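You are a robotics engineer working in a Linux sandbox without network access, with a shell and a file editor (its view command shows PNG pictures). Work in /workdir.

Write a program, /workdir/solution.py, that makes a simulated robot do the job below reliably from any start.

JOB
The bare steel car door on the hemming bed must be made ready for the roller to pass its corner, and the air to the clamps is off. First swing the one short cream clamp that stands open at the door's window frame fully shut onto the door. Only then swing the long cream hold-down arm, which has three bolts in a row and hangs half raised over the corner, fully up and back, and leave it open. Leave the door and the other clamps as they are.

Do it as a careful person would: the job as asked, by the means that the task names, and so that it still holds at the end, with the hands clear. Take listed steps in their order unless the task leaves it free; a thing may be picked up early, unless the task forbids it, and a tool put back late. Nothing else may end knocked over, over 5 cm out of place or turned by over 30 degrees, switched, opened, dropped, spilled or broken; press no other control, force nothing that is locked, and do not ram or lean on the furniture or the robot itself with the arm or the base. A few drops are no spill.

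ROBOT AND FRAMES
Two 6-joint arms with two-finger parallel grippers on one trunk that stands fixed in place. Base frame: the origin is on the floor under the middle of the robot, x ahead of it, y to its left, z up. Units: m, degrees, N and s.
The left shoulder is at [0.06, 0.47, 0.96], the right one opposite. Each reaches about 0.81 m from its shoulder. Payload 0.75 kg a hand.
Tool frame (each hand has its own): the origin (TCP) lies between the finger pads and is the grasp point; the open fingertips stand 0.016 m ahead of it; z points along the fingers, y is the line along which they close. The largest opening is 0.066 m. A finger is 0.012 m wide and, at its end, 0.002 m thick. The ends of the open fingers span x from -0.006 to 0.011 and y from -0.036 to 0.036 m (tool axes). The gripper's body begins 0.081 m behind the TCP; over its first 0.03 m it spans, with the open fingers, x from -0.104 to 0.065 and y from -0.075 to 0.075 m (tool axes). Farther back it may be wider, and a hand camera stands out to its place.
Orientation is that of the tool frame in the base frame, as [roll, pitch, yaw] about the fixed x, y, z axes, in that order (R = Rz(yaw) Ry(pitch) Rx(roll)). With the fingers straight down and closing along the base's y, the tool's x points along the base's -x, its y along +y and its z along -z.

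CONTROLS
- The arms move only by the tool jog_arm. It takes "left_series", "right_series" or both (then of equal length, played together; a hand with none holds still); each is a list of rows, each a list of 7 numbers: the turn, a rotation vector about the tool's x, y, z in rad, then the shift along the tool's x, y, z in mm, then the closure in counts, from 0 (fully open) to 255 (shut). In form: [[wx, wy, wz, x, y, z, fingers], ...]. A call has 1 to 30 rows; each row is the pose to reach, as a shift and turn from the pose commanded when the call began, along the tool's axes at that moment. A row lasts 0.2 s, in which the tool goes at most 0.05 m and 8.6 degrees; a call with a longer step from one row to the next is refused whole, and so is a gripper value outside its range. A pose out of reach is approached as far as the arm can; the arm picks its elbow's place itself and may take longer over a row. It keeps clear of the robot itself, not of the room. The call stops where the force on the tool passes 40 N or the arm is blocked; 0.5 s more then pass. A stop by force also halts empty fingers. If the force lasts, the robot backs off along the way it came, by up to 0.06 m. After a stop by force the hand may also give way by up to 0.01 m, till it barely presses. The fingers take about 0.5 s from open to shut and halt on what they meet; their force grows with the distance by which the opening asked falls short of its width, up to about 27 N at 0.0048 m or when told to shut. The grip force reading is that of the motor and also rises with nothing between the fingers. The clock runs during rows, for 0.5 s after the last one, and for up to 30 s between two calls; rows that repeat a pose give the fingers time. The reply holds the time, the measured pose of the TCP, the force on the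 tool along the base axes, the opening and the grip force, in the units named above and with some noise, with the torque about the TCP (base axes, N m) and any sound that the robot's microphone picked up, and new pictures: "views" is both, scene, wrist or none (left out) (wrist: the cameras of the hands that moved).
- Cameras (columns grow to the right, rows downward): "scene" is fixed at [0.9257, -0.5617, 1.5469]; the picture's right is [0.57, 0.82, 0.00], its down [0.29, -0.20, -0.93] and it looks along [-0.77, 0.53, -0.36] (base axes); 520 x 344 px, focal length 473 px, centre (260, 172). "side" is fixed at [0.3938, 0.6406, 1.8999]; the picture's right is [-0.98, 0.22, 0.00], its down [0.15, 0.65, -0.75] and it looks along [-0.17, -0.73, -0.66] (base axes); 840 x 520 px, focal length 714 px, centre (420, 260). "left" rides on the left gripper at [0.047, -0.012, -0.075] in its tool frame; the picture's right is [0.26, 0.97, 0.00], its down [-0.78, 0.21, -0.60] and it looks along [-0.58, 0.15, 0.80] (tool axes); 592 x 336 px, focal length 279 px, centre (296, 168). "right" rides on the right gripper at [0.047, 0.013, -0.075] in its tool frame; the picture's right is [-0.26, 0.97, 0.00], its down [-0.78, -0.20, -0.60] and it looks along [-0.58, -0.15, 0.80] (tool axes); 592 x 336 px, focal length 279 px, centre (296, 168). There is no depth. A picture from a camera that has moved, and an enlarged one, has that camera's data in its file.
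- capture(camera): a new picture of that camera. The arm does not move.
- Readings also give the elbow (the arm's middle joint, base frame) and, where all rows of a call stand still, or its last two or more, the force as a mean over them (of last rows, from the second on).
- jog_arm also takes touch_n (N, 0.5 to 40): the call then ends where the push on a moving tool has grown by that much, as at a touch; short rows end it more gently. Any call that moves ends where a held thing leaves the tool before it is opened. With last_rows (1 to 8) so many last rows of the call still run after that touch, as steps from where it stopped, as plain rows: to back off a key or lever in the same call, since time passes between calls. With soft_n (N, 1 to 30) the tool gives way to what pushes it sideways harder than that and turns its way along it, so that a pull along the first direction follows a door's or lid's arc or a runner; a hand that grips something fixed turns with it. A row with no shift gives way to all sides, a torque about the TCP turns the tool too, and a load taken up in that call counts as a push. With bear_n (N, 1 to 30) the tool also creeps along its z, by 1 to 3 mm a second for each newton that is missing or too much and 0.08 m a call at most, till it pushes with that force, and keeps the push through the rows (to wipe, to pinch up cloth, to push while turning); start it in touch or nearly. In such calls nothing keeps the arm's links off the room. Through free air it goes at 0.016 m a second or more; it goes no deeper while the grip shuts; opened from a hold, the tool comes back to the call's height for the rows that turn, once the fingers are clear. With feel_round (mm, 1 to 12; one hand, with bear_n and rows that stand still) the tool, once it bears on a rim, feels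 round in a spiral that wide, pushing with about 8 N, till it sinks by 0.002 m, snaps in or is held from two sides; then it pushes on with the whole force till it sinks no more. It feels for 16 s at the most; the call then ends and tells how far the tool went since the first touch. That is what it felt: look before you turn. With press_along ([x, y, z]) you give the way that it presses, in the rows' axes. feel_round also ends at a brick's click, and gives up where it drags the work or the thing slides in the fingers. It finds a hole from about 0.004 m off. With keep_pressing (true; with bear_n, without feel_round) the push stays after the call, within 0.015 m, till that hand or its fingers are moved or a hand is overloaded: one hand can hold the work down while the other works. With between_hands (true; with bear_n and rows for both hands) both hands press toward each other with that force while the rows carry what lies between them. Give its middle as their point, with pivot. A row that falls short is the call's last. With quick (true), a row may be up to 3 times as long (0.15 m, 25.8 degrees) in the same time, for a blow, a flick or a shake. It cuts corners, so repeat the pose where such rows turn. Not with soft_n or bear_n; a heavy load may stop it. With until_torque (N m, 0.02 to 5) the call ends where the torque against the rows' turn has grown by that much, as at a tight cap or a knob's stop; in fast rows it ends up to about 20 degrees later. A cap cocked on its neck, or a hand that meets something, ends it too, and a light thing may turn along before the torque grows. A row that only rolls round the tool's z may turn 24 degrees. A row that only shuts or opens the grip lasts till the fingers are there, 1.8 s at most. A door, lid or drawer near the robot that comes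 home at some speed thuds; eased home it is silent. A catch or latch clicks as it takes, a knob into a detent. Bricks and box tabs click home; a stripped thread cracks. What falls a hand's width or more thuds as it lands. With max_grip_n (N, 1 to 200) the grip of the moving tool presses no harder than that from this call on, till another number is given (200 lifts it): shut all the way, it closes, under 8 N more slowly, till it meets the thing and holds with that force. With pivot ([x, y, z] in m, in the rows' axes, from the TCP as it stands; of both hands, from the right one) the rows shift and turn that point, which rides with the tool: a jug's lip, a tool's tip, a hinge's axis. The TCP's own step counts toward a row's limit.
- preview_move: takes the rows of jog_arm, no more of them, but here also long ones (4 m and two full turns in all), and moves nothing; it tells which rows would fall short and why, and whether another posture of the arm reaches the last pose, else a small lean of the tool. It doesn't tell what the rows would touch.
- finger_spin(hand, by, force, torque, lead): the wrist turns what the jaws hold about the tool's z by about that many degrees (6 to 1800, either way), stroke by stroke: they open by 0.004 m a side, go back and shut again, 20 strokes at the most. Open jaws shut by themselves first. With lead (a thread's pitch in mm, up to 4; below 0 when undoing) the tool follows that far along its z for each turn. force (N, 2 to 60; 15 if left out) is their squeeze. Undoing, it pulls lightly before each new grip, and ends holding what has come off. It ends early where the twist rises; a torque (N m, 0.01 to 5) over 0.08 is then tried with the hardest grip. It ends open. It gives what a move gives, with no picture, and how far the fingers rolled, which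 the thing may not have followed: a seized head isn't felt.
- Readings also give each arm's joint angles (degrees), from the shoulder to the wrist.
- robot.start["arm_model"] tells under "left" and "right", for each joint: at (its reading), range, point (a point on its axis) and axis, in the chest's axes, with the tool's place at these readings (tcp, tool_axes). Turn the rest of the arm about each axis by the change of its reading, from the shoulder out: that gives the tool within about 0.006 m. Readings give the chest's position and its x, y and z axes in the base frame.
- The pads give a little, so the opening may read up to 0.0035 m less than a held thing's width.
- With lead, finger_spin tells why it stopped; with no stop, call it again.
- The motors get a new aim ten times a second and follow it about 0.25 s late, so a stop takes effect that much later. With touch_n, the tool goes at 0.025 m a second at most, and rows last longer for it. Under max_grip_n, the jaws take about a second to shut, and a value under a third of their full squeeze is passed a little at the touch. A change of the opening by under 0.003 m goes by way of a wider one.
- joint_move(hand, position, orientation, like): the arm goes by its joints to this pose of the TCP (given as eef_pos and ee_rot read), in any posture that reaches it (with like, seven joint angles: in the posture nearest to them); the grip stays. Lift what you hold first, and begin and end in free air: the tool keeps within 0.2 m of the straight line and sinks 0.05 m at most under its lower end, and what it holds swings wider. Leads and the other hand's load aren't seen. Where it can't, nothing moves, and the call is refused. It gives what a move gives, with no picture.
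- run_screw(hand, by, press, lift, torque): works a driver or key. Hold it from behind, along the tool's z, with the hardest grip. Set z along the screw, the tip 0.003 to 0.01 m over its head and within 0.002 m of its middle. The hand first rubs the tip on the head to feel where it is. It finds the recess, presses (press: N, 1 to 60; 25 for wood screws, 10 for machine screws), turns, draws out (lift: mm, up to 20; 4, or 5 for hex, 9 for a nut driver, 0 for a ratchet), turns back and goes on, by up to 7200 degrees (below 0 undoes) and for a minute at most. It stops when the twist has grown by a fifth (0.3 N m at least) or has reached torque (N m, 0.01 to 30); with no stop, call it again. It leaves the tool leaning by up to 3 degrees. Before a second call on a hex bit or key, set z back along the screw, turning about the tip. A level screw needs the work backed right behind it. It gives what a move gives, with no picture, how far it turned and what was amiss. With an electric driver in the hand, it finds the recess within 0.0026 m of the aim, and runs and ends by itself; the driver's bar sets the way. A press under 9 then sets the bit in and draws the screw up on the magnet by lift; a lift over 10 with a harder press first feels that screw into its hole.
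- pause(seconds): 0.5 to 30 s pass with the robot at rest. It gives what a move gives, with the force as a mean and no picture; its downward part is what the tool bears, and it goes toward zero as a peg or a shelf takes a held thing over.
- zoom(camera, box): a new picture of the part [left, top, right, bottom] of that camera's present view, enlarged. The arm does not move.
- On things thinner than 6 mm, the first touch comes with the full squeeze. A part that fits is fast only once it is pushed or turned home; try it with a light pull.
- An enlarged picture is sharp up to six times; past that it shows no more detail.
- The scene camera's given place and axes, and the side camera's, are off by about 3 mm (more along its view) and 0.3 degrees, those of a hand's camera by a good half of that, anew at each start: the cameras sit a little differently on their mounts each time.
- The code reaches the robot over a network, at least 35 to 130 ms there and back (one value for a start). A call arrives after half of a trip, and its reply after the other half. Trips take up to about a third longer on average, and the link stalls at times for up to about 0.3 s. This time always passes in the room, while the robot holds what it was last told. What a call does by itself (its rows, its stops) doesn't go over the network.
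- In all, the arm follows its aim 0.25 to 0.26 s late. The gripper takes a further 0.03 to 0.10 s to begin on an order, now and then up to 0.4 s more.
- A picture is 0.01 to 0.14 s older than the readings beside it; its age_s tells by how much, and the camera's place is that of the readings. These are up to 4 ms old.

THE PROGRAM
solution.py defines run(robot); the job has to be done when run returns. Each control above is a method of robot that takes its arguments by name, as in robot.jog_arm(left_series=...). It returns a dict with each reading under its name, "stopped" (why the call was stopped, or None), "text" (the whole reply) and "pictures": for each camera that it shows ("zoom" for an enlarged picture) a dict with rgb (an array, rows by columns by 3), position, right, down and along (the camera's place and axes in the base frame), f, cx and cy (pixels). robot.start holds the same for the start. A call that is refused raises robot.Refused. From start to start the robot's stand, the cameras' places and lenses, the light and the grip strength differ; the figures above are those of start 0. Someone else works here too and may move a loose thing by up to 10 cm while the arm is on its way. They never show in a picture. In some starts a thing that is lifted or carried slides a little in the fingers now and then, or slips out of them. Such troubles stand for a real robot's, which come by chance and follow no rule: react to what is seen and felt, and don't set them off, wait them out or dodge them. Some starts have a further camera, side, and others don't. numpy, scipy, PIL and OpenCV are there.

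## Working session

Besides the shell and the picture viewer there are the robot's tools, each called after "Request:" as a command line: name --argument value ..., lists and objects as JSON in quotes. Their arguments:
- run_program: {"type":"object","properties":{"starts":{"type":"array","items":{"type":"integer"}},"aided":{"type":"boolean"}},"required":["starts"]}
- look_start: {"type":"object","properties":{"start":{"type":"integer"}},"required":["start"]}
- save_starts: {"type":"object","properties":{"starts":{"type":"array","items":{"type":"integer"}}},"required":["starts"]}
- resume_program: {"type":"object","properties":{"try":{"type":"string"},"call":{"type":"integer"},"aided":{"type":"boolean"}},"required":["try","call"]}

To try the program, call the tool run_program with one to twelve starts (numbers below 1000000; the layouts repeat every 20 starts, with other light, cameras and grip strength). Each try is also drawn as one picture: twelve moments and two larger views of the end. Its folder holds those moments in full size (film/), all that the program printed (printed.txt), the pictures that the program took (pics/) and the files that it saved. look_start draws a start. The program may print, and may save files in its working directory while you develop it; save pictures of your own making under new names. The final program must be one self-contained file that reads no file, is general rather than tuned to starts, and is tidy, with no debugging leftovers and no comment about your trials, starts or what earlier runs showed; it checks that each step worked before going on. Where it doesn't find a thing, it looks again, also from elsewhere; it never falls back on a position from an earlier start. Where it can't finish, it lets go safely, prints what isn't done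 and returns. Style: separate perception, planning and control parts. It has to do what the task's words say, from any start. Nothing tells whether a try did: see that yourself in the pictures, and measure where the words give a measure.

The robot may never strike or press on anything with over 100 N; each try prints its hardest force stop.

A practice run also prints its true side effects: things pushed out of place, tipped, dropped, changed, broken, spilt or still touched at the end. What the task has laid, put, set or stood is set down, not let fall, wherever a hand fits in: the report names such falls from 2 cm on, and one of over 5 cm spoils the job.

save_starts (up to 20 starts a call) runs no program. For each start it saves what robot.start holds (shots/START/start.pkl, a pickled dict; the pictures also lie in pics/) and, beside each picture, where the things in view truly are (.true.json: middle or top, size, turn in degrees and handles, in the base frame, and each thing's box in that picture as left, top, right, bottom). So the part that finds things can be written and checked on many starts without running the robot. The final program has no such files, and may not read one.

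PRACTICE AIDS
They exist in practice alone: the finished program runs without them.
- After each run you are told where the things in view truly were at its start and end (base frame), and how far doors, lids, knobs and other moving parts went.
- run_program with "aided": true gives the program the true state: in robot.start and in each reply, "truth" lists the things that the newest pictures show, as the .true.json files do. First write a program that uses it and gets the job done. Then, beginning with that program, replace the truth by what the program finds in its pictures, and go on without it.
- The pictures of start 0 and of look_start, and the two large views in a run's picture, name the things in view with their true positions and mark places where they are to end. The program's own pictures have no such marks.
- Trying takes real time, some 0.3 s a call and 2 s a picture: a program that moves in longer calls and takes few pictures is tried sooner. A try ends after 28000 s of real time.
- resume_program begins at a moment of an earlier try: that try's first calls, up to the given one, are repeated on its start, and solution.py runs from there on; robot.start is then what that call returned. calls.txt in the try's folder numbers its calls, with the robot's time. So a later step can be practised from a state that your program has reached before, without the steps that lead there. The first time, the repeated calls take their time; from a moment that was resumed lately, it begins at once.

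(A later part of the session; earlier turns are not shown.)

View /workdir/runs/016_start2007/film.png

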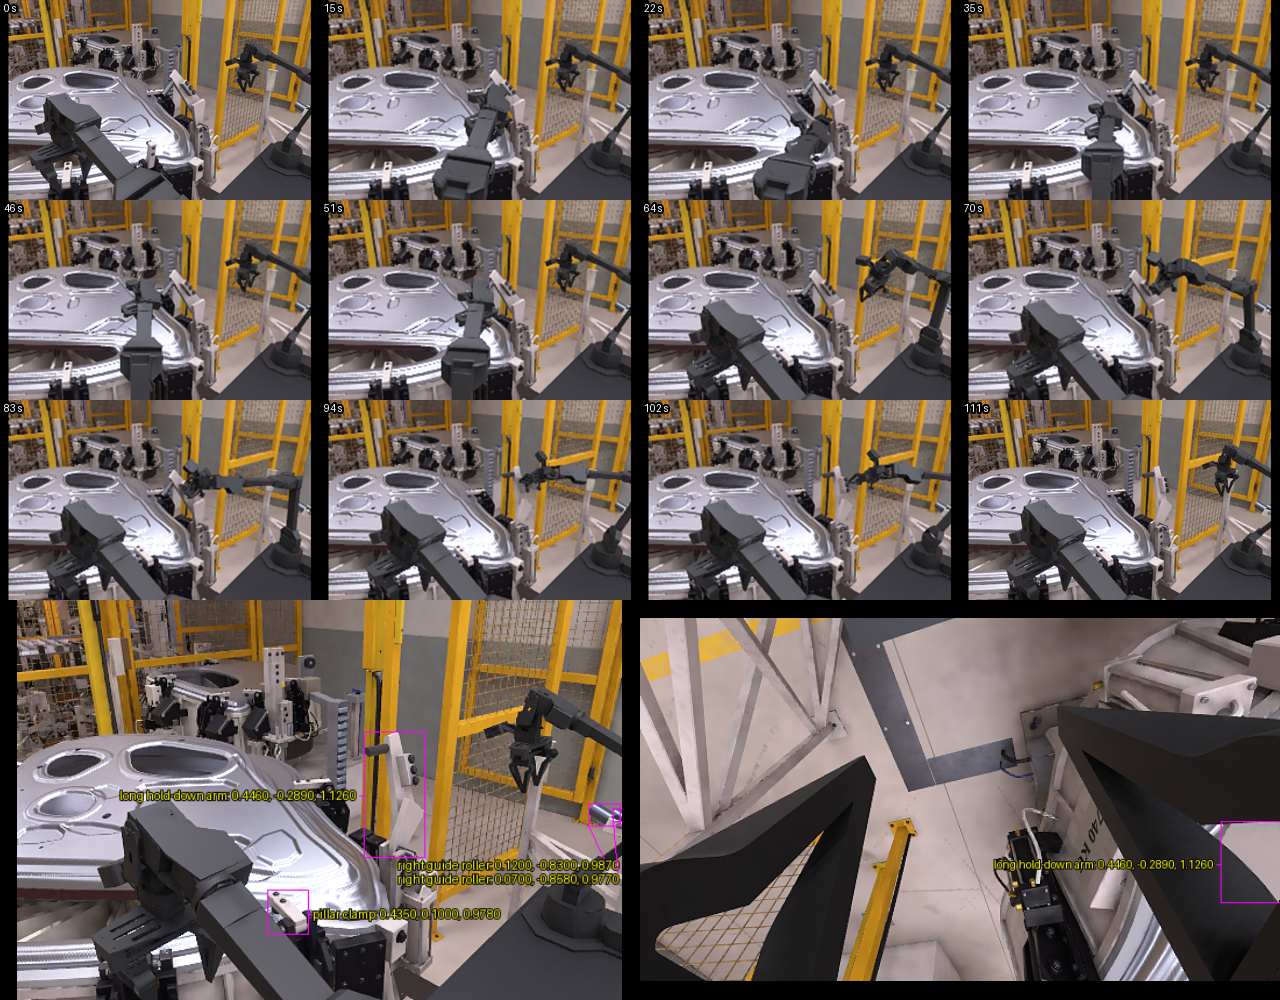

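Request:
run_program --starts '[31012,47013,58214,66415,120816,233317,345618,456919,570121,681443,792767,903989]' --aided false

```text
start 31012: the program ran to its end; ended at 109 s after 61 calls; force stops 0; side effects: none; picture: runs/017_start31012/film.png
truly, at the start (base frame, m): pillar clamp middle [0.334, 0.114, 1.01], turned to 100.0 degrees (shut 0.0, open 100.0); long hold-down arm middle [0.396, -0.198, 1.138], turned to 56.0 degrees (shut 0.0, open 95.0); roof edge clamp middle [0.496, 0.372, 0.979], turned to -0.2 degrees (shut 0.0, open 100.0); left guide roller middle [0.15, 0.825, 0.993], turned to -0.0 degrees (shut 0.0, open 360.0); left guide roller middle [0.09, 0.8, 0.982], turned to 0.0 degrees (shut 0.0, open 360.0)
truly, at the end (base frame, m): pillar clamp middle [0.385, 0.1, 0.978], turned to 0.1 degrees (shut 0.0, open 100.0); long hold-down arm middle [0.396, -0.289, 1.126], turned to 95.0 degrees (shut 0.0, open 95.0); roof edge clamp middle [0.496, 0.372, 0.979], turned to -0.1 degrees (shut 0.0, open 100.0); left guide roller middle [0.09, 0.8, 0.982], turned to 0.0 degrees (shut 0.0, open 360.0); left guide roller middle [0.15, 0.825, 0.993], turned to -0.0 degrees (shut 0.0, open 360.0); left guide roller middle [0.03, 0.794, 0.974], turned to 0.0 degrees (shut 0.0, open 360.0); right guide roller middle [0.07, -0.83, 0.987], turned to -0.0 degrees (shut 0.0, open 360.0); left guide roller middle [-0.03, 0.787, 0.962], turned to 0.0 degrees (shut 0.0, open 360.0)
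truly, parts that move: pillar clamp turns from 0 (shut) to 100 (open) degrees: 100 at the start, 0.1 to 100 on the way, 0.1 at the end; long hold-down arm turns from 0 (shut) to 95 (open) degrees: 56 at the start, 55.6 to 95 on the way, 95 at the end; roof edge clamp turns from 0 (shut) to 100 (open) degrees: -0.2 at the start, -0.2 to -0.1 on the way, -0.1 at the end; left guide roller turns from 0 (shut) to 360 (open) degrees: -0 at the start, -0 to -0 on the way, -0 at the end; left guide roller turns from 0 (shut) to 360 (open) degrees: 0 at the start, 0 to 0 on the way, 0 at the end; left guide roller turns from 0 (shut) to 360 (open) degrees: 0 at the start, 0 to 0 on the way, 0 at the end; left guide roller turns from 0 (shut) to 360 (open) degrees: 0 at the start, 0 to 0 on the way, 0 at the end; hinge side clamp turns from 0 (shut) to 100 (open) degrees: 0.2 at the start, 0.2 to 0.2 on the way, 0.2 at the end
Done: the clamp is shut, the hold-down arm is open and the hands are clear.

start 47013: the program ran to its end; ended at 108 s after 62 calls; force stops 0; side effects: none; picture: runs/017_start47013/film.png
truly, at the start (base frame, m): pillar clamp middle [0.384, 0.114, 1.01], turned to 100.0 degrees (shut 0.0, open 100.0); long hold-down arm middle [0.446, -0.198, 1.138], turned to 56.0 degrees (shut 0.0, open 95.0); roof edge clamp middle [0.546, 0.372, 0.979], turned to -0.2 degrees (shut 0.0, open 100.0); right guide roller middle [0.12, -0.83, 0.987], turned to -0.0 degrees (shut 0.0, open 360.0)
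truly, at the end (base frame, m): pillar clamp middle [0.435, 0.1, 0.978], turned to 0.1 degrees (shut 0.0, open 100.0); long hold-down arm middle [0.446, -0.289, 1.126], turned to 95.0 degrees (shut 0.0, open 95.0); roof edge clamp middle [0.546, 0.372, 0.979], turned to -0.1 degrees (shut 0.0, open 100.0); right guide roller middle [0.12, -0.83, 0.987], turned to -0.0 degrees (shut 0.0, open 360.0)
truly, parts that move: pillar clamp turns from 0 (shut) to 100 (open) degrees: 100 at the start, 0.1 to 100 on the way, 0.1 at the end; long hold-down arm turns from 0 (shut) to 95 (open) degrees: 56 at the start, 55.5 to 95 on the way, 95 at the end; roof edge clamp turns from 0 (shut) to 100 (open) degrees: -0.2 at the start, -0.2 to -0.1 on the way, -0.1 at the end; right guide roller turns from 0 (shut) to 360 (open) degrees: -0 at the start, -0 to -0 on the way, -0 at the end; hinge side clamp turns from 0 (shut) to 100 (open) degrees: 0.2 at the start, 0.2 to 0.2 on the way, 0.2 at the end
Done: the clamp is shut, the hold-down arm is open and the hands are clear.

start 58214: the program ran to its end; ended at 113 s after 61 calls; force stops 0; side effects: none; picture: runs/017_start58214/film.png
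truly, at the start (base frame, m): pillar clamp middle [0.334, 0.114, 1.01], turned to 100.0 degrees (shut 0.0, open 100.0); long hold-down arm middle [0.396, -0.198, 1.138], turned to 56.0 degrees (shut 0.0, open 95.0); roof edge clamp middle [0.496, 0.372, 0.979], turned to -0.2 degrees (shut 0.0, open 100.0); left guide roller middle [0.15, 0.825, 0.993], turned to -0.0 degrees (shut 0.0, open 360.0); left guide roller middle [0.09, 0.8, 0.982], turned to 0.0 degrees (shut 0.0, open 360.0)
truly, at the end (base frame, m): pillar clamp middle [0.385, 0.1, 0.978], turned to 0.1 degrees (shut 0.0, open 100.0); long hold-down arm middle [0.396, -0.289, 1.126], turned to 95.0 degrees (shut 0.0, open 95.0); roof edge clamp middle [0.496, 0.372, 0.979], turned to -0.1 degrees (shut 0.0, open 100.0); left guide roller middle [0.09, 0.8, 0.982], turned to 0.0 degrees (shut 0.0, open 360.0); left guide roller middle [0.15, 0.825, 0.993], turned to -0.0 degrees (shut 0.0, open 360.0); left guide roller middle [0.03, 0.794, 0.974], turned to 0.0 degrees (shut 0.0, open 360.0); right guide roller middle [0.07, -0.83, 0.987], turned to -0.0 degrees (shut 0.0, open 360.0)
truly, parts that move: pillar clamp turns from 0 (shut) to 100 (open) degrees: 100 at the start, 0.1 to 100 on the way, 0.1 at the end; long hold-down arm turns from 0 (shut) to 95 (open) degrees: 56 at the start, 55.6 to 95 on the way, 95 at the end; roof edge clamp turns from 0 (shut) to 100 (open) degrees: -0.2 at the start, -0.2 to -0.1 on the way, -0.1 at the end; left guide roller turns from 0 (shut) to 360 (open) degrees: -0 at the start, -0 to -0 on the way, -0 at the end; left guide roller turns from 0 (shut) to 360 (open) degrees: 0 at the start, 0 to 0 on the way, 0 at the end; left guide roller turns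 from 0 (shut) to 360 (open) degrees: 0 at the start, 0 to 0 on the way, 0 at the end; hinge side clamp turns from 0 (shut) to 100 (open) degrees: 0.2 at the start, 0.2 to 0.2 on the way, 0.2 at the end; right guide roller turns from 0 (shut) to 360 (open) degrees: -0 at the start, -0 to -0 on the way, -0 at the end
Done: the clamp is shut, the hold-down arm is open and the hands are clear.

start 66415: the program ran to its end; ended at 113 s after 63 calls; force stops 0; side effects: none; picture: runs/017_start66415/film.png
truly, at the start (base frame, m): pillar clamp middle [0.384, 0.114, 1.01], turned to 100.0 degrees (shut 0.0, open 100.0); long hold-down arm middle [0.446, -0.198, 1.138], turned to 56.0 degrees (shut 0.0, open 95.0); roof edge clamp middle [0.546, 0.372, 0.979], turned to -0.2 degrees (shut 0.0, open 100.0); left guide roller middle [0.2, 0.825, 0.993], turned to -0.0 degrees (shut 0.0, open 360.0); left guide roller middle [0.14, 0.8, 0.982], turned to 0.0 degrees (shut 0.0, open 360.0); left guide roller middle [0.08, 0.794, 0.974], turned to 0.0 degrees (shut 0.0, open 360.0); right guide roller middle [0.12, -0.83, 0.987], turned to -0.0 degrees (shut 0.0, open 360.0)
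truly, at the end (base frame, m): pillar clamp middle [0.435, 0.1, 0.978], turned to 0.1 degrees (shut 0.0, open 100.0); long hold-down arm middle [0.446, -0.289, 1.126], turned to 95.0 degrees (shut 0.0, open 95.0); left guide roller middle [0.14, 0.8, 0.982], turned to 0.0 degrees (shut 0.0, open 360.0); roof edge clamp middle [0.546, 0.372, 0.979], turned to -0.1 degrees (shut 0.0, open 100.0); left guide roller middle [0.2, 0.825, 0.993], turned to -0.0 degrees (shut 0.0, open 360.0); left guide roller middle [0.08, 0.794, 0.974], turned to 0.0 degrees (shut 0.0, open 360.0); right guide roller middle [0.12, -0.83, 0.987], turned to -0.0 degrees (shut 0.0, open 360.0); left guide roller middle [0.02, 0.787, 0.962], turned to 0.0 degrees (shut 0.0, open 360.0)
truly, parts that move: pillar clamp turns from 0 (shut) to 100 (open) degrees: 100 at the start, 0.1 to 100 on the way, 0.1 at the end; long hold-down arm turns from 0 (shut) to 95 (open) degrees: 56 at the start, 55.5 to 95 on the way, 95 at the end; roof edge clamp turns from 0 (shut) to 100 (open) degrees: -0.2 at the start, -0.2 to -0.1 on the way, -0.1 at the end; left guide roller turns from 0 (shut) to 360 (open) degrees: -0 at the start, -0 to -0 on the way, -0 at the end; left guide roller turns from 0 (shut) to 360 (open) degrees: 0 at the start, 0 to 0 on the way, 0 at the end; left guide roller turns from 0 (shut) to 360 (open) degrees: 0 at the start, 0 to 0 on the way, 0 at the end; right guide roller turns from 0 (shut) to 360 (open) degrees: -0 at the start, -0 to -0 on the way, -0 at the end; left guide roller turns from 0 (shut) to 360 (open) degrees: 0 at the start, 0 to 0 on the way, 0 at the end
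Done: the clamp is shut, the hold-down arm is open and the hands are clear.

start 120816: the program ran to its end; ended at 108 s after 60 calls; force stops 0; side effects: none; picture: runs/017_start120816/film.png
truly, at the start (base frame, m): pillar clamp middle [0.334, 0.114, 1.01], turned to 100.0 degrees (shut 0.0, open 100.0); long hold-down arm middle [0.396, -0.198, 1.138], turned to 56.0 degrees (shut 0.0, open 95.0); roof edge clamp middle [0.496, 0.372, 0.979], turned to -0.2 degrees (shut 0.0, open 100.0)
truly, at the end (base frame, m): pillar clamp middle [0.385, 0.1, 0.978], turned to 0.1 degrees (shut 0.0, open 100.0); long hold-down arm middle [0.396, -0.289, 1.126], turned to 95.0 degrees (shut 0.0, open 95.0); roof edge clamp middle [0.496, 0.372, 0.979], turned to -0.1 degrees (shut 0.0, open 100.0); right guide roller middle [0.07, -0.83, 0.987], turned to -0.0 degrees (shut 0.0, open 360.0)
truly, parts that move: pillar clamp turns from 0 (shut) to 100 (open) degrees: 100 at the start, 0.1 to 100 on the way, 0.1 at the end; long hold-down arm turns from 0 (shut) to 95 (open) degrees: 56 at the start, 55.6 to 95 on the way, 95 at the end; roof edge clamp turns from 0 (shut) to 100 (open) degrees: -0.2 at the start, -0.2 to -0.1 on the way, -0.1 at the end; hinge side clamp turns from 0 (shut) to 100 (open) degrees: 0.2 at the start, 0.2 to 0.2 on the way, 0.2 at the end; right guide roller turns from 0 (shut) to 360 (open) degrees: -0 at the start, -0 to -0 on the way, -0 at the end
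Done: the clamp is shut, the hold-down arm is open and the hands are clear.

start 233317: the program ran to its end; ended at 111 s after 60 calls; force stops 0; side effects: none; picture: runs/017_start233317/film.png
truly, at the start (base frame, m): pillar clamp middle [0.334, 0.114, 1.01], turned to 100.0 degrees (shut 0.0, open 100.0); long hold-down arm middle [0.396, -0.198, 1.138], turned to 56.0 degrees (shut 0.0, open 95.0); roof edge clamp middle [0.496, 0.372, 0.979], turned to -0.2 degrees (shut 0.0, open 100.0); left guide roller middle [0.15, 0.825, 0.993], turned to -0.0 degrees (shut 0.0, open 360.0); left guide roller middle [0.09, 0.8, 0.982], turned to 0.0 degrees (shut 0.0, open 360.0)
truly, at the end (base frame, m): pillar clamp middle [0.385, 0.1, 0.978], turned to 0.1 degrees (shut 0.0, open 100.0); long hold-down arm middle [0.396, -0.289, 1.126], turned to 95.0 degrees (shut 0.0, open 95.0); roof edge clamp middle [0.496, 0.372, 0.979], turned to -0.1 degrees (shut 0.0, open 100.0); left guide roller middle [0.09, 0.8, 0.982], turned to 0.0 degrees (shut 0.0, open 360.0); left guide roller middle [0.15, 0.825, 0.993], turned to -0.0 degrees (shut 0.0, open 360.0); left guide roller middle [0.03, 0.794, 0.974], turned to 0.0 degrees (shut 0.0, open 360.0); left guide roller middle [-0.03, 0.787, 0.962], turned to 0.0 degrees (shut 0.0, open 360.0)
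truly, parts that move: pillar clamp turns from 0 (shut) to 100 (open) degrees: 100 at the start, 0.1 to 100 on the way, 0.1 at the end; long hold-down arm turns from 0 (shut) to 95 (open) degrees: 56 at the start, 55.6 to 95 on the way, 95 at the end; roof edge clamp turns from 0 (shut) to 100 (open) degrees: -0.2 at the start, -0.2 to -0.1 on the way, -0.1 at the end; left guide roller turns from 0 (shut) to 360 (open) degrees: -0 at the start, -0 to -0 on the way, -0 at the end; left guide roller turns from 0 (shut) to 360 (open) degrees: 0 at the start, 0 to 0 on the way, 0 at the end; left guide roller turns from 0 (shut) to 360 (open) degrees: 0 at the start, 0 to 0 on the way, 0 at the end; left guide roller turns from 0 (shut) to 360 (open) degrees: 0 at the start, 0 to 0 on the way, 0 at the end; hinge side clamp turns from 0 (shut) to 100 (open) degrees: 0.2 at the start, 0.2 to 0.2 on the way, 0.2 at the end
Done: the clamp is shut, the hold-down arm is open and the hands are clear.

start 345618: the program ran to its end; ended at 108 s after 61 calls; force stops 0; side effects: none; picture: runs/017_start345618/film.png
truly, at the start (base frame, m): pillar clamp middle [0.334, 0.114, 1.01], turned to 100.0 degrees (shut 0.0, open 100.0); long hold-down arm middle [0.396, -0.198, 1.138], turned to 56.0 degrees (shut 0.0, open 95.0); roof edge clamp middle [0.496, 0.372, 0.979], turned to -0.2 degrees (shut 0.0, open 100.0); left guide roller middle [0.15, 0.825, 0.993], turned to -0.0 degrees (shut 0.0, open 360.0); left guide roller middle [0.09, 0.8, 0.982], turned to 0.0 degrees (shut 0.0, open 360.0)
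truly, at the end (base frame, m): pillar clamp middle [0.385, 0.1, 0.978], turned to 0.1 degrees (shut 0.0, open 100.0); long hold-down arm middle [0.396, -0.289, 1.126], turned to 95.0 degrees (shut 0.0, open 95.0); roof edge clamp middle [0.496, 0.372, 0.979], turned to -0.1 degrees (shut 0.0, open 100.0); left guide roller middle [0.09, 0.8, 0.982], turned to 0.0 degrees (shut 0.0, open 360.0); left guide roller middle [0.15, 0.825, 0.993], turned to -0.0 degrees (shut 0.0, open 360.0); left guide roller middle [0.03, 0.794, 0.974], turned to 0.0 degrees (shut 0.0, open 360.0); right guide roller middle [0.07, -0.83, 0.987], turned to -0.0 degrees (shut 0.0, open 360.0)
truly, parts that move: pillar clamp turns from 0 (shut) to 100 (open) degrees: 100 at the start, 0.1 to 100 on the way, 0.1 at the end; long hold-down arm turns from 0 (shut) to 95 (open) degrees: 56 at the start, 55.6 to 95 on the way, 95 at the end; roof edge clamp turns from 0 (shut) to 100 (open) degrees: -0.2 at the start, -0.2 to -0.1 on the way, -0.1 at the end; left guide roller turns from 0 (shut) to 360 (open) degrees: -0 at the start, -0 to -0 on the way, -0 at the end; left guide roller turns from 0 (shut) to 360 (open) degrees: 0 at the start, 0 to 0 on the way, 0 at the end; left guide roller turns from 0 (shut) to 360 (open) degrees: 0 at the start, 0 to 0 on the way, 0 at the end; hinge side clamp turns from 0 (shut) to 100 (open) degrees: 0.2 at the start, 0.2 to 0.2 on the way, 0.2 at the end; right guide roller turns from 0 (shut) to 360 (open) degrees: -0 at the start, -0 to -0 on the way, -0 at the end
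Done: the clamp is shut, the hold-down arm is open and the hands are clear.

start 456919: the program ran to its end; ended at 142 s after 65 calls; force stops 0; side effects: none; picture: runs/017_start456919/film.png
truly, at the start (base frame, m): pillar clamp middle [0.334, 0.114, 1.01], turned to 100.0 degrees (shut 0.0, open 100.0); long hold-down arm middle [0.396, -0.198, 1.138], turned to 56.0 degrees (shut 0.0, open 95.0); roof edge clamp middle [0.496, 0.372, 0.979], turned to -0.2 degrees (shut 0.0, open 100.0)
truly, at the end (base frame, m): pillar clamp middle [0.385, 0.1, 0.978], turned to 0.1 degrees (shut 0.0, open 100.0); long hold-down arm middle [0.396, -0.289, 1.126], turned to 95.0 degrees (shut 0.0, open 95.0); roof edge clamp middle [0.496, 0.372, 0.979], turned to -0.1 degrees (shut 0.0, open 100.0); right guide roller middle [0.07, -0.83, 0.987], turned to -0.0 degrees (shut 0.0, open 360.0)
truly, parts that move: pillar clamp turns from 0 (shut) to 100 (open) degrees: 100 at the start, 0.1 to 100 on the way, 0.1 at the end; long hold-down arm turns from 0 (shut) to 95 (open) degrees: 56 at the start, 55.6 to 95 on the way, 95 at the end; roof edge clamp turns from 0 (shut) to 100 (open) degrees: -0.2 at the start, -0.2 to -0.1 on the way, -0.1 at the end; hinge side clamp turns from 0 (shut) to 100 (open) degrees: 0.2 at the start, 0.2 to 0.2 on the way, 0.2 at the end; right guide roller turns from 0 (shut) to 360 (open) degrees: -0 at the start, -0 to -0 on the way, -0 at the end
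Done: the clamp is shut, the hold-down arm is open and the hands are clear.

start 570121: the program ran to its end; ended at 115 s after 63 calls; force stops 0; side effects: none; picture: runs/017_start570121/film.png
truly, at the start (base frame, m): pillar clamp middle [0.384, 0.114, 1.01], turned to 100.0 degrees (shut 0.0, open 100.0); long hold-down arm middle [0.446, -0.198, 1.138], turned to 56.0 degrees (shut 0.0, open 95.0); roof edge clamp middle [0.546, 0.372, 0.979], turned to -0.2 degrees (shut 0.0, open 100.0); left guide roller middle [0.14, 0.8, 0.982], turned to 0.0 degrees (shut 0.0, open 360.0); left guide roller middle [0.08, 0.794, 0.974], turned to 0.0 degrees (shut 0.0, open 360.0); right guide roller middle [0.12, -0.83, 0.987], turned to -0.0 degrees (shut 0.0, open 360.0)
truly, at the end (base frame, m): pillar clamp middle [0.435, 0.1, 0.978], turned to 0.1 degrees (shut 0.0, open 100.0); long hold-down arm middle [0.446, -0.289, 1.126], turned to 95.0 degrees (shut 0.0, open 95.0); roof edge clamp middle [0.546, 0.372, 0.979], turned to -0.1 degrees (shut 0.0, open 100.0); left guide roller middle [0.14, 0.8, 0.982], turned to 0.0 degrees (shut 0.0, open 360.0); left guide roller middle [0.08, 0.794, 0.974], turned to 0.0 degrees (shut 0.0, open 360.0); right guide roller middle [0.12, -0.83, 0.987], turned to -0.0 degrees (shut 0.0, open 360.0); left guide roller middle [0.02, 0.787, 0.962], turned to 0.0 degrees (shut 0.0, open 360.0); right guide roller middle [0.07, -0.858, 0.977], turned to -0.0 degrees (shut 0.0, open 360.0)
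truly, parts that move: pillar clamp turns from 0 (shut) to 100 (open) degrees: 100 at the start, 0.1 to 100 on the way, 0.1 at the end; long hold-down arm turns from 0 (shut) to 95 (open) degrees: 56 at the start, 55.4 to 95 on the way, 95 at the end; roof edge clamp turns from 0 (shut) to 100 (open) degrees: -0.2 at the start, -0.2 to -0.1 on the way, -0.1 at the end; left guide roller turns from 0 (shut) to 360 (open) degrees: 0 at the start, 0 to 0 on the way, 0 at the end; left guide roller turns from 0 (shut) to 360 (open) degrees: 0 at the start, 0 to 0 on the way, 0 at the end; right guide roller turns from 0 (shut) to 360 (open) degrees: -0 at the start, -0 to -0 on the way, -0 at the end; left guide roller turns from 0 (shut) to 360 (open) degrees: 0 at the start, 0 to 0 on the way, 0 at the end; hinge side clamp turns from 0 (shut) to 100 (open) degrees: 0.2 at the start, 0.2 to 0.2 on the way, 0.2 at the end
Done: the clamp is shut, the hold-down arm is open and the hands are clear.

start 681443: the program ran to its end; ended at 117 s after 64 calls; force stops 0; side effects: none; picture: runs/017_start681443/film.png
truly, at the start (base frame, m): pillar clamp middle [0.334, 0.064, 1.01], turned to 100.0 degrees (shut 0.0, open 100.0); long hold-down arm middle [0.396, -0.248, 1.138], turned to 56.0 degrees (shut 0.0, open 95.0); roof edge clamp middle [0.496, 0.322, 0.979], turned to -0.2 degrees (shut 0.0, open 100.0); frame clamp middle [0.699, 0.56, 0.988], turned to -0.2 degrees (shut 0.0, open 100.0)
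truly, at the end (base frame, m): pillar clamp middle [0.385, 0.05, 0.978], turned to 0.1 degrees (shut 0.0, open 100.0); long hold-down arm middle [0.396, -0.339, 1.126], turned to 95.0 degrees (shut 0.0, open 95.0); roof edge clamp middle [0.496, 0.322, 0.979], turned to -0.1 degrees (shut 0.0, open 100.0)
truly, parts that move: pillar clamp turns from 0 (shut) to 100 (open) degrees: 100 at the start, 0.1 to 100 on the way, 0.1 at the end; long hold-down arm turns from 0 (shut) to 95 (open) degrees: 56 at the start, 55.6 to 95 on the way, 95 at the end; roof edge clamp turns from 0 (shut) to 100 (open) degrees: -0.2 at the start, -0.2 to -0.1 on the way, -0.1 at the end; frame clamp turns from 0 (shut) to 100 (open) degrees: -0.2 at the start, -0.2 to -0.2 on the way, -0.2 at the end; hinge side clamp turns from 0 (shut) to 100 (open) degrees: 0.2 at the start, 0.2 to 0.2 on the way, 0.2 at the end
Done: the clamp is shut, the hold-down arm is open and the hands are clear.

start 792767: the program ran to its end; ended at 111 s after 62 calls; force stops 0; side effects: none; picture: runs/017_start792767/film.png
truly, at the start (base frame, m): pillar clamp middle [0.384, 0.114, 1.01], turned to 100.0 degrees (shut 0.0, open 100.0); long hold-down arm middle [0.446, -0.198, 1.138], turned to 56.0 degrees (shut 0.0, open 95.0); roof edge clamp middle [0.546, 0.372, 0.979], turned to -0.2 degrees (shut 0.0, open 100.0); right guide roller middle [0.12, -0.83, 0.987], turned to -0.0 degrees (shut 0.0, open 360.0)
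truly, at the end (base frame, m): pillar clamp middle [0.435, 0.1, 0.978], turned to 0.1 degrees (shut 0.0, open 100.0); long hold-down arm middle [0.446, -0.289, 1.126], turned to 95.0 degrees (shut 0.0, open 95.0); roof edge clamp middle [0.546, 0.372, 0.979], turned to -0.1 degrees (shut 0.0, open 100.0); right guide roller middle [0.12, -0.83, 0.987], turned to -0.0 degrees (shut 0.0, open 360.0)
truly, parts that move: pillar clamp turns from 0 (shut) to 100 (open) degrees: 100 at the start, 0.1 to 100 on the way, 0.1 at the end; long hold-down arm turns from 0 (shut) to 95 (open) degrees: 56 at the start, 55.1 to 95 on the way, 95 at the end; roof edge clamp turns from 0 (shut) to 100 (open) degrees: -0.2 at the start, -0.2 to -0.1 on the way, -0.1 at the end; right guide roller turns from 0 (shut) to 360 (open) degrees: -0 at the start, -0 to -0 on the way, -0 at the end; hinge side clamp turns from 0 (shut) to 100 (open) degrees: 0.2 at the start, 0.2 to 0.2 on the way, 0.2 at the end
Done: the clamp is shut, the hold-down arm is open and the hands are clear.

start 903989: the program ran to its end; ended at 119 s after 62 calls; force stops 0; side effects: none; picture: runs/017_start903989/film.png
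truly, at the start (base frame, m): pillar clamp middle [0.384, 0.114, 1.01], turned to 100.0 degrees (shut 0.0, open 100.0); long hold-down arm middle [0.446, -0.198, 1.138], turned to 56.0 degrees (shut 0.0, open 95.0); roof edge clamp middle [0.546, 0.372, 0.979], turned to -0.2 degrees (shut 0.0, open 100.0); left guide roller middle [0.2, 0.825, 0.993], turned to -0.0 degrees (shut 0.0, open 360.0); left guide roller middle [0.14, 0.8, 0.982], turned to 0.0 degrees (shut 0.0, open 360.0); left guide roller middle [0.08, 0.794, 0.974], turned to 0.0 degrees (shut 0.0, open 360.0); right guide roller middle [0.12, -0.83, 0.987], turned to -0.0 degrees (shut 0.0, open 360.0)
truly, at the end (base frame, m): pillar clamp middle [0.435, 0.1, 0.978], turned to 0.1 degrees (shut 0.0, open 100.0); long hold-down arm middle [0.446, -0.289, 1.126], turned to 95.0 degrees (shut 0.0, open 95.0); left guide roller middle [0.14, 0.8, 0.982], turned to 0.0 degrees (shut 0.0, open 360.0); roof edge clamp middle [0.546, 0.372, 0.979], turned to -0.1 degrees (shut 0.0, open 100.0); left guide roller middle [0.2, 0.825, 0.993], turned to -0.0 degrees (shut 0.0, open 360.0); left guide roller middle [0.08, 0.794, 0.974], turned to 0.0 degrees (shut 0.0, open 360.0); right guide roller middle [0.12, -0.83, 0.987], turned to -0.0 degrees (shut 0.0, open 360.0); left guide roller middle [0.02, 0.787, 0.962], turned to 0.0 degrees (shut 0.0, open 360.0)
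truly, parts that move: pillar clamp turns from 0 (shut) to 100 (open) degrees: 100 at the start, 0.1 to 100 on the way, 0.1 at the end; long hold-down arm turns from 0 (shut) to 95 (open) degrees: 56 at the start, 55.6 to 95 on the way, 95 at the end; roof edge clamp turns from 0 (shut) to 100 (open) degrees: -0.2 at the start, -0.2 to -0.1 on the way, -0.1 at the end; left guide roller turns from 0 (shut) to 360 (open) degrees: -0 at the start, -0 to -0 on the way, -0 at the end; left guide roller turns from 0 (shut) to 360 (open) degrees: 0 at the start, 0 to 0 on the way, 0 at the end; left guide roller turns from 0 (shut) to 360 (open) degrees: 0 at the start, 0 to 0 on the way, 0 at the end; right guide roller turns from 0 (shut) to 360 (open) degrees: -0 at the start, -0 to -0 on the way, -0 at the end; left guide roller turns from 0 (shut) to 360 (open) degrees: 0 at the start, 0 to 0 on the way, 0 at the end
Done: the clamp is shut, the hold-down arm is open and the hands are clear.
```

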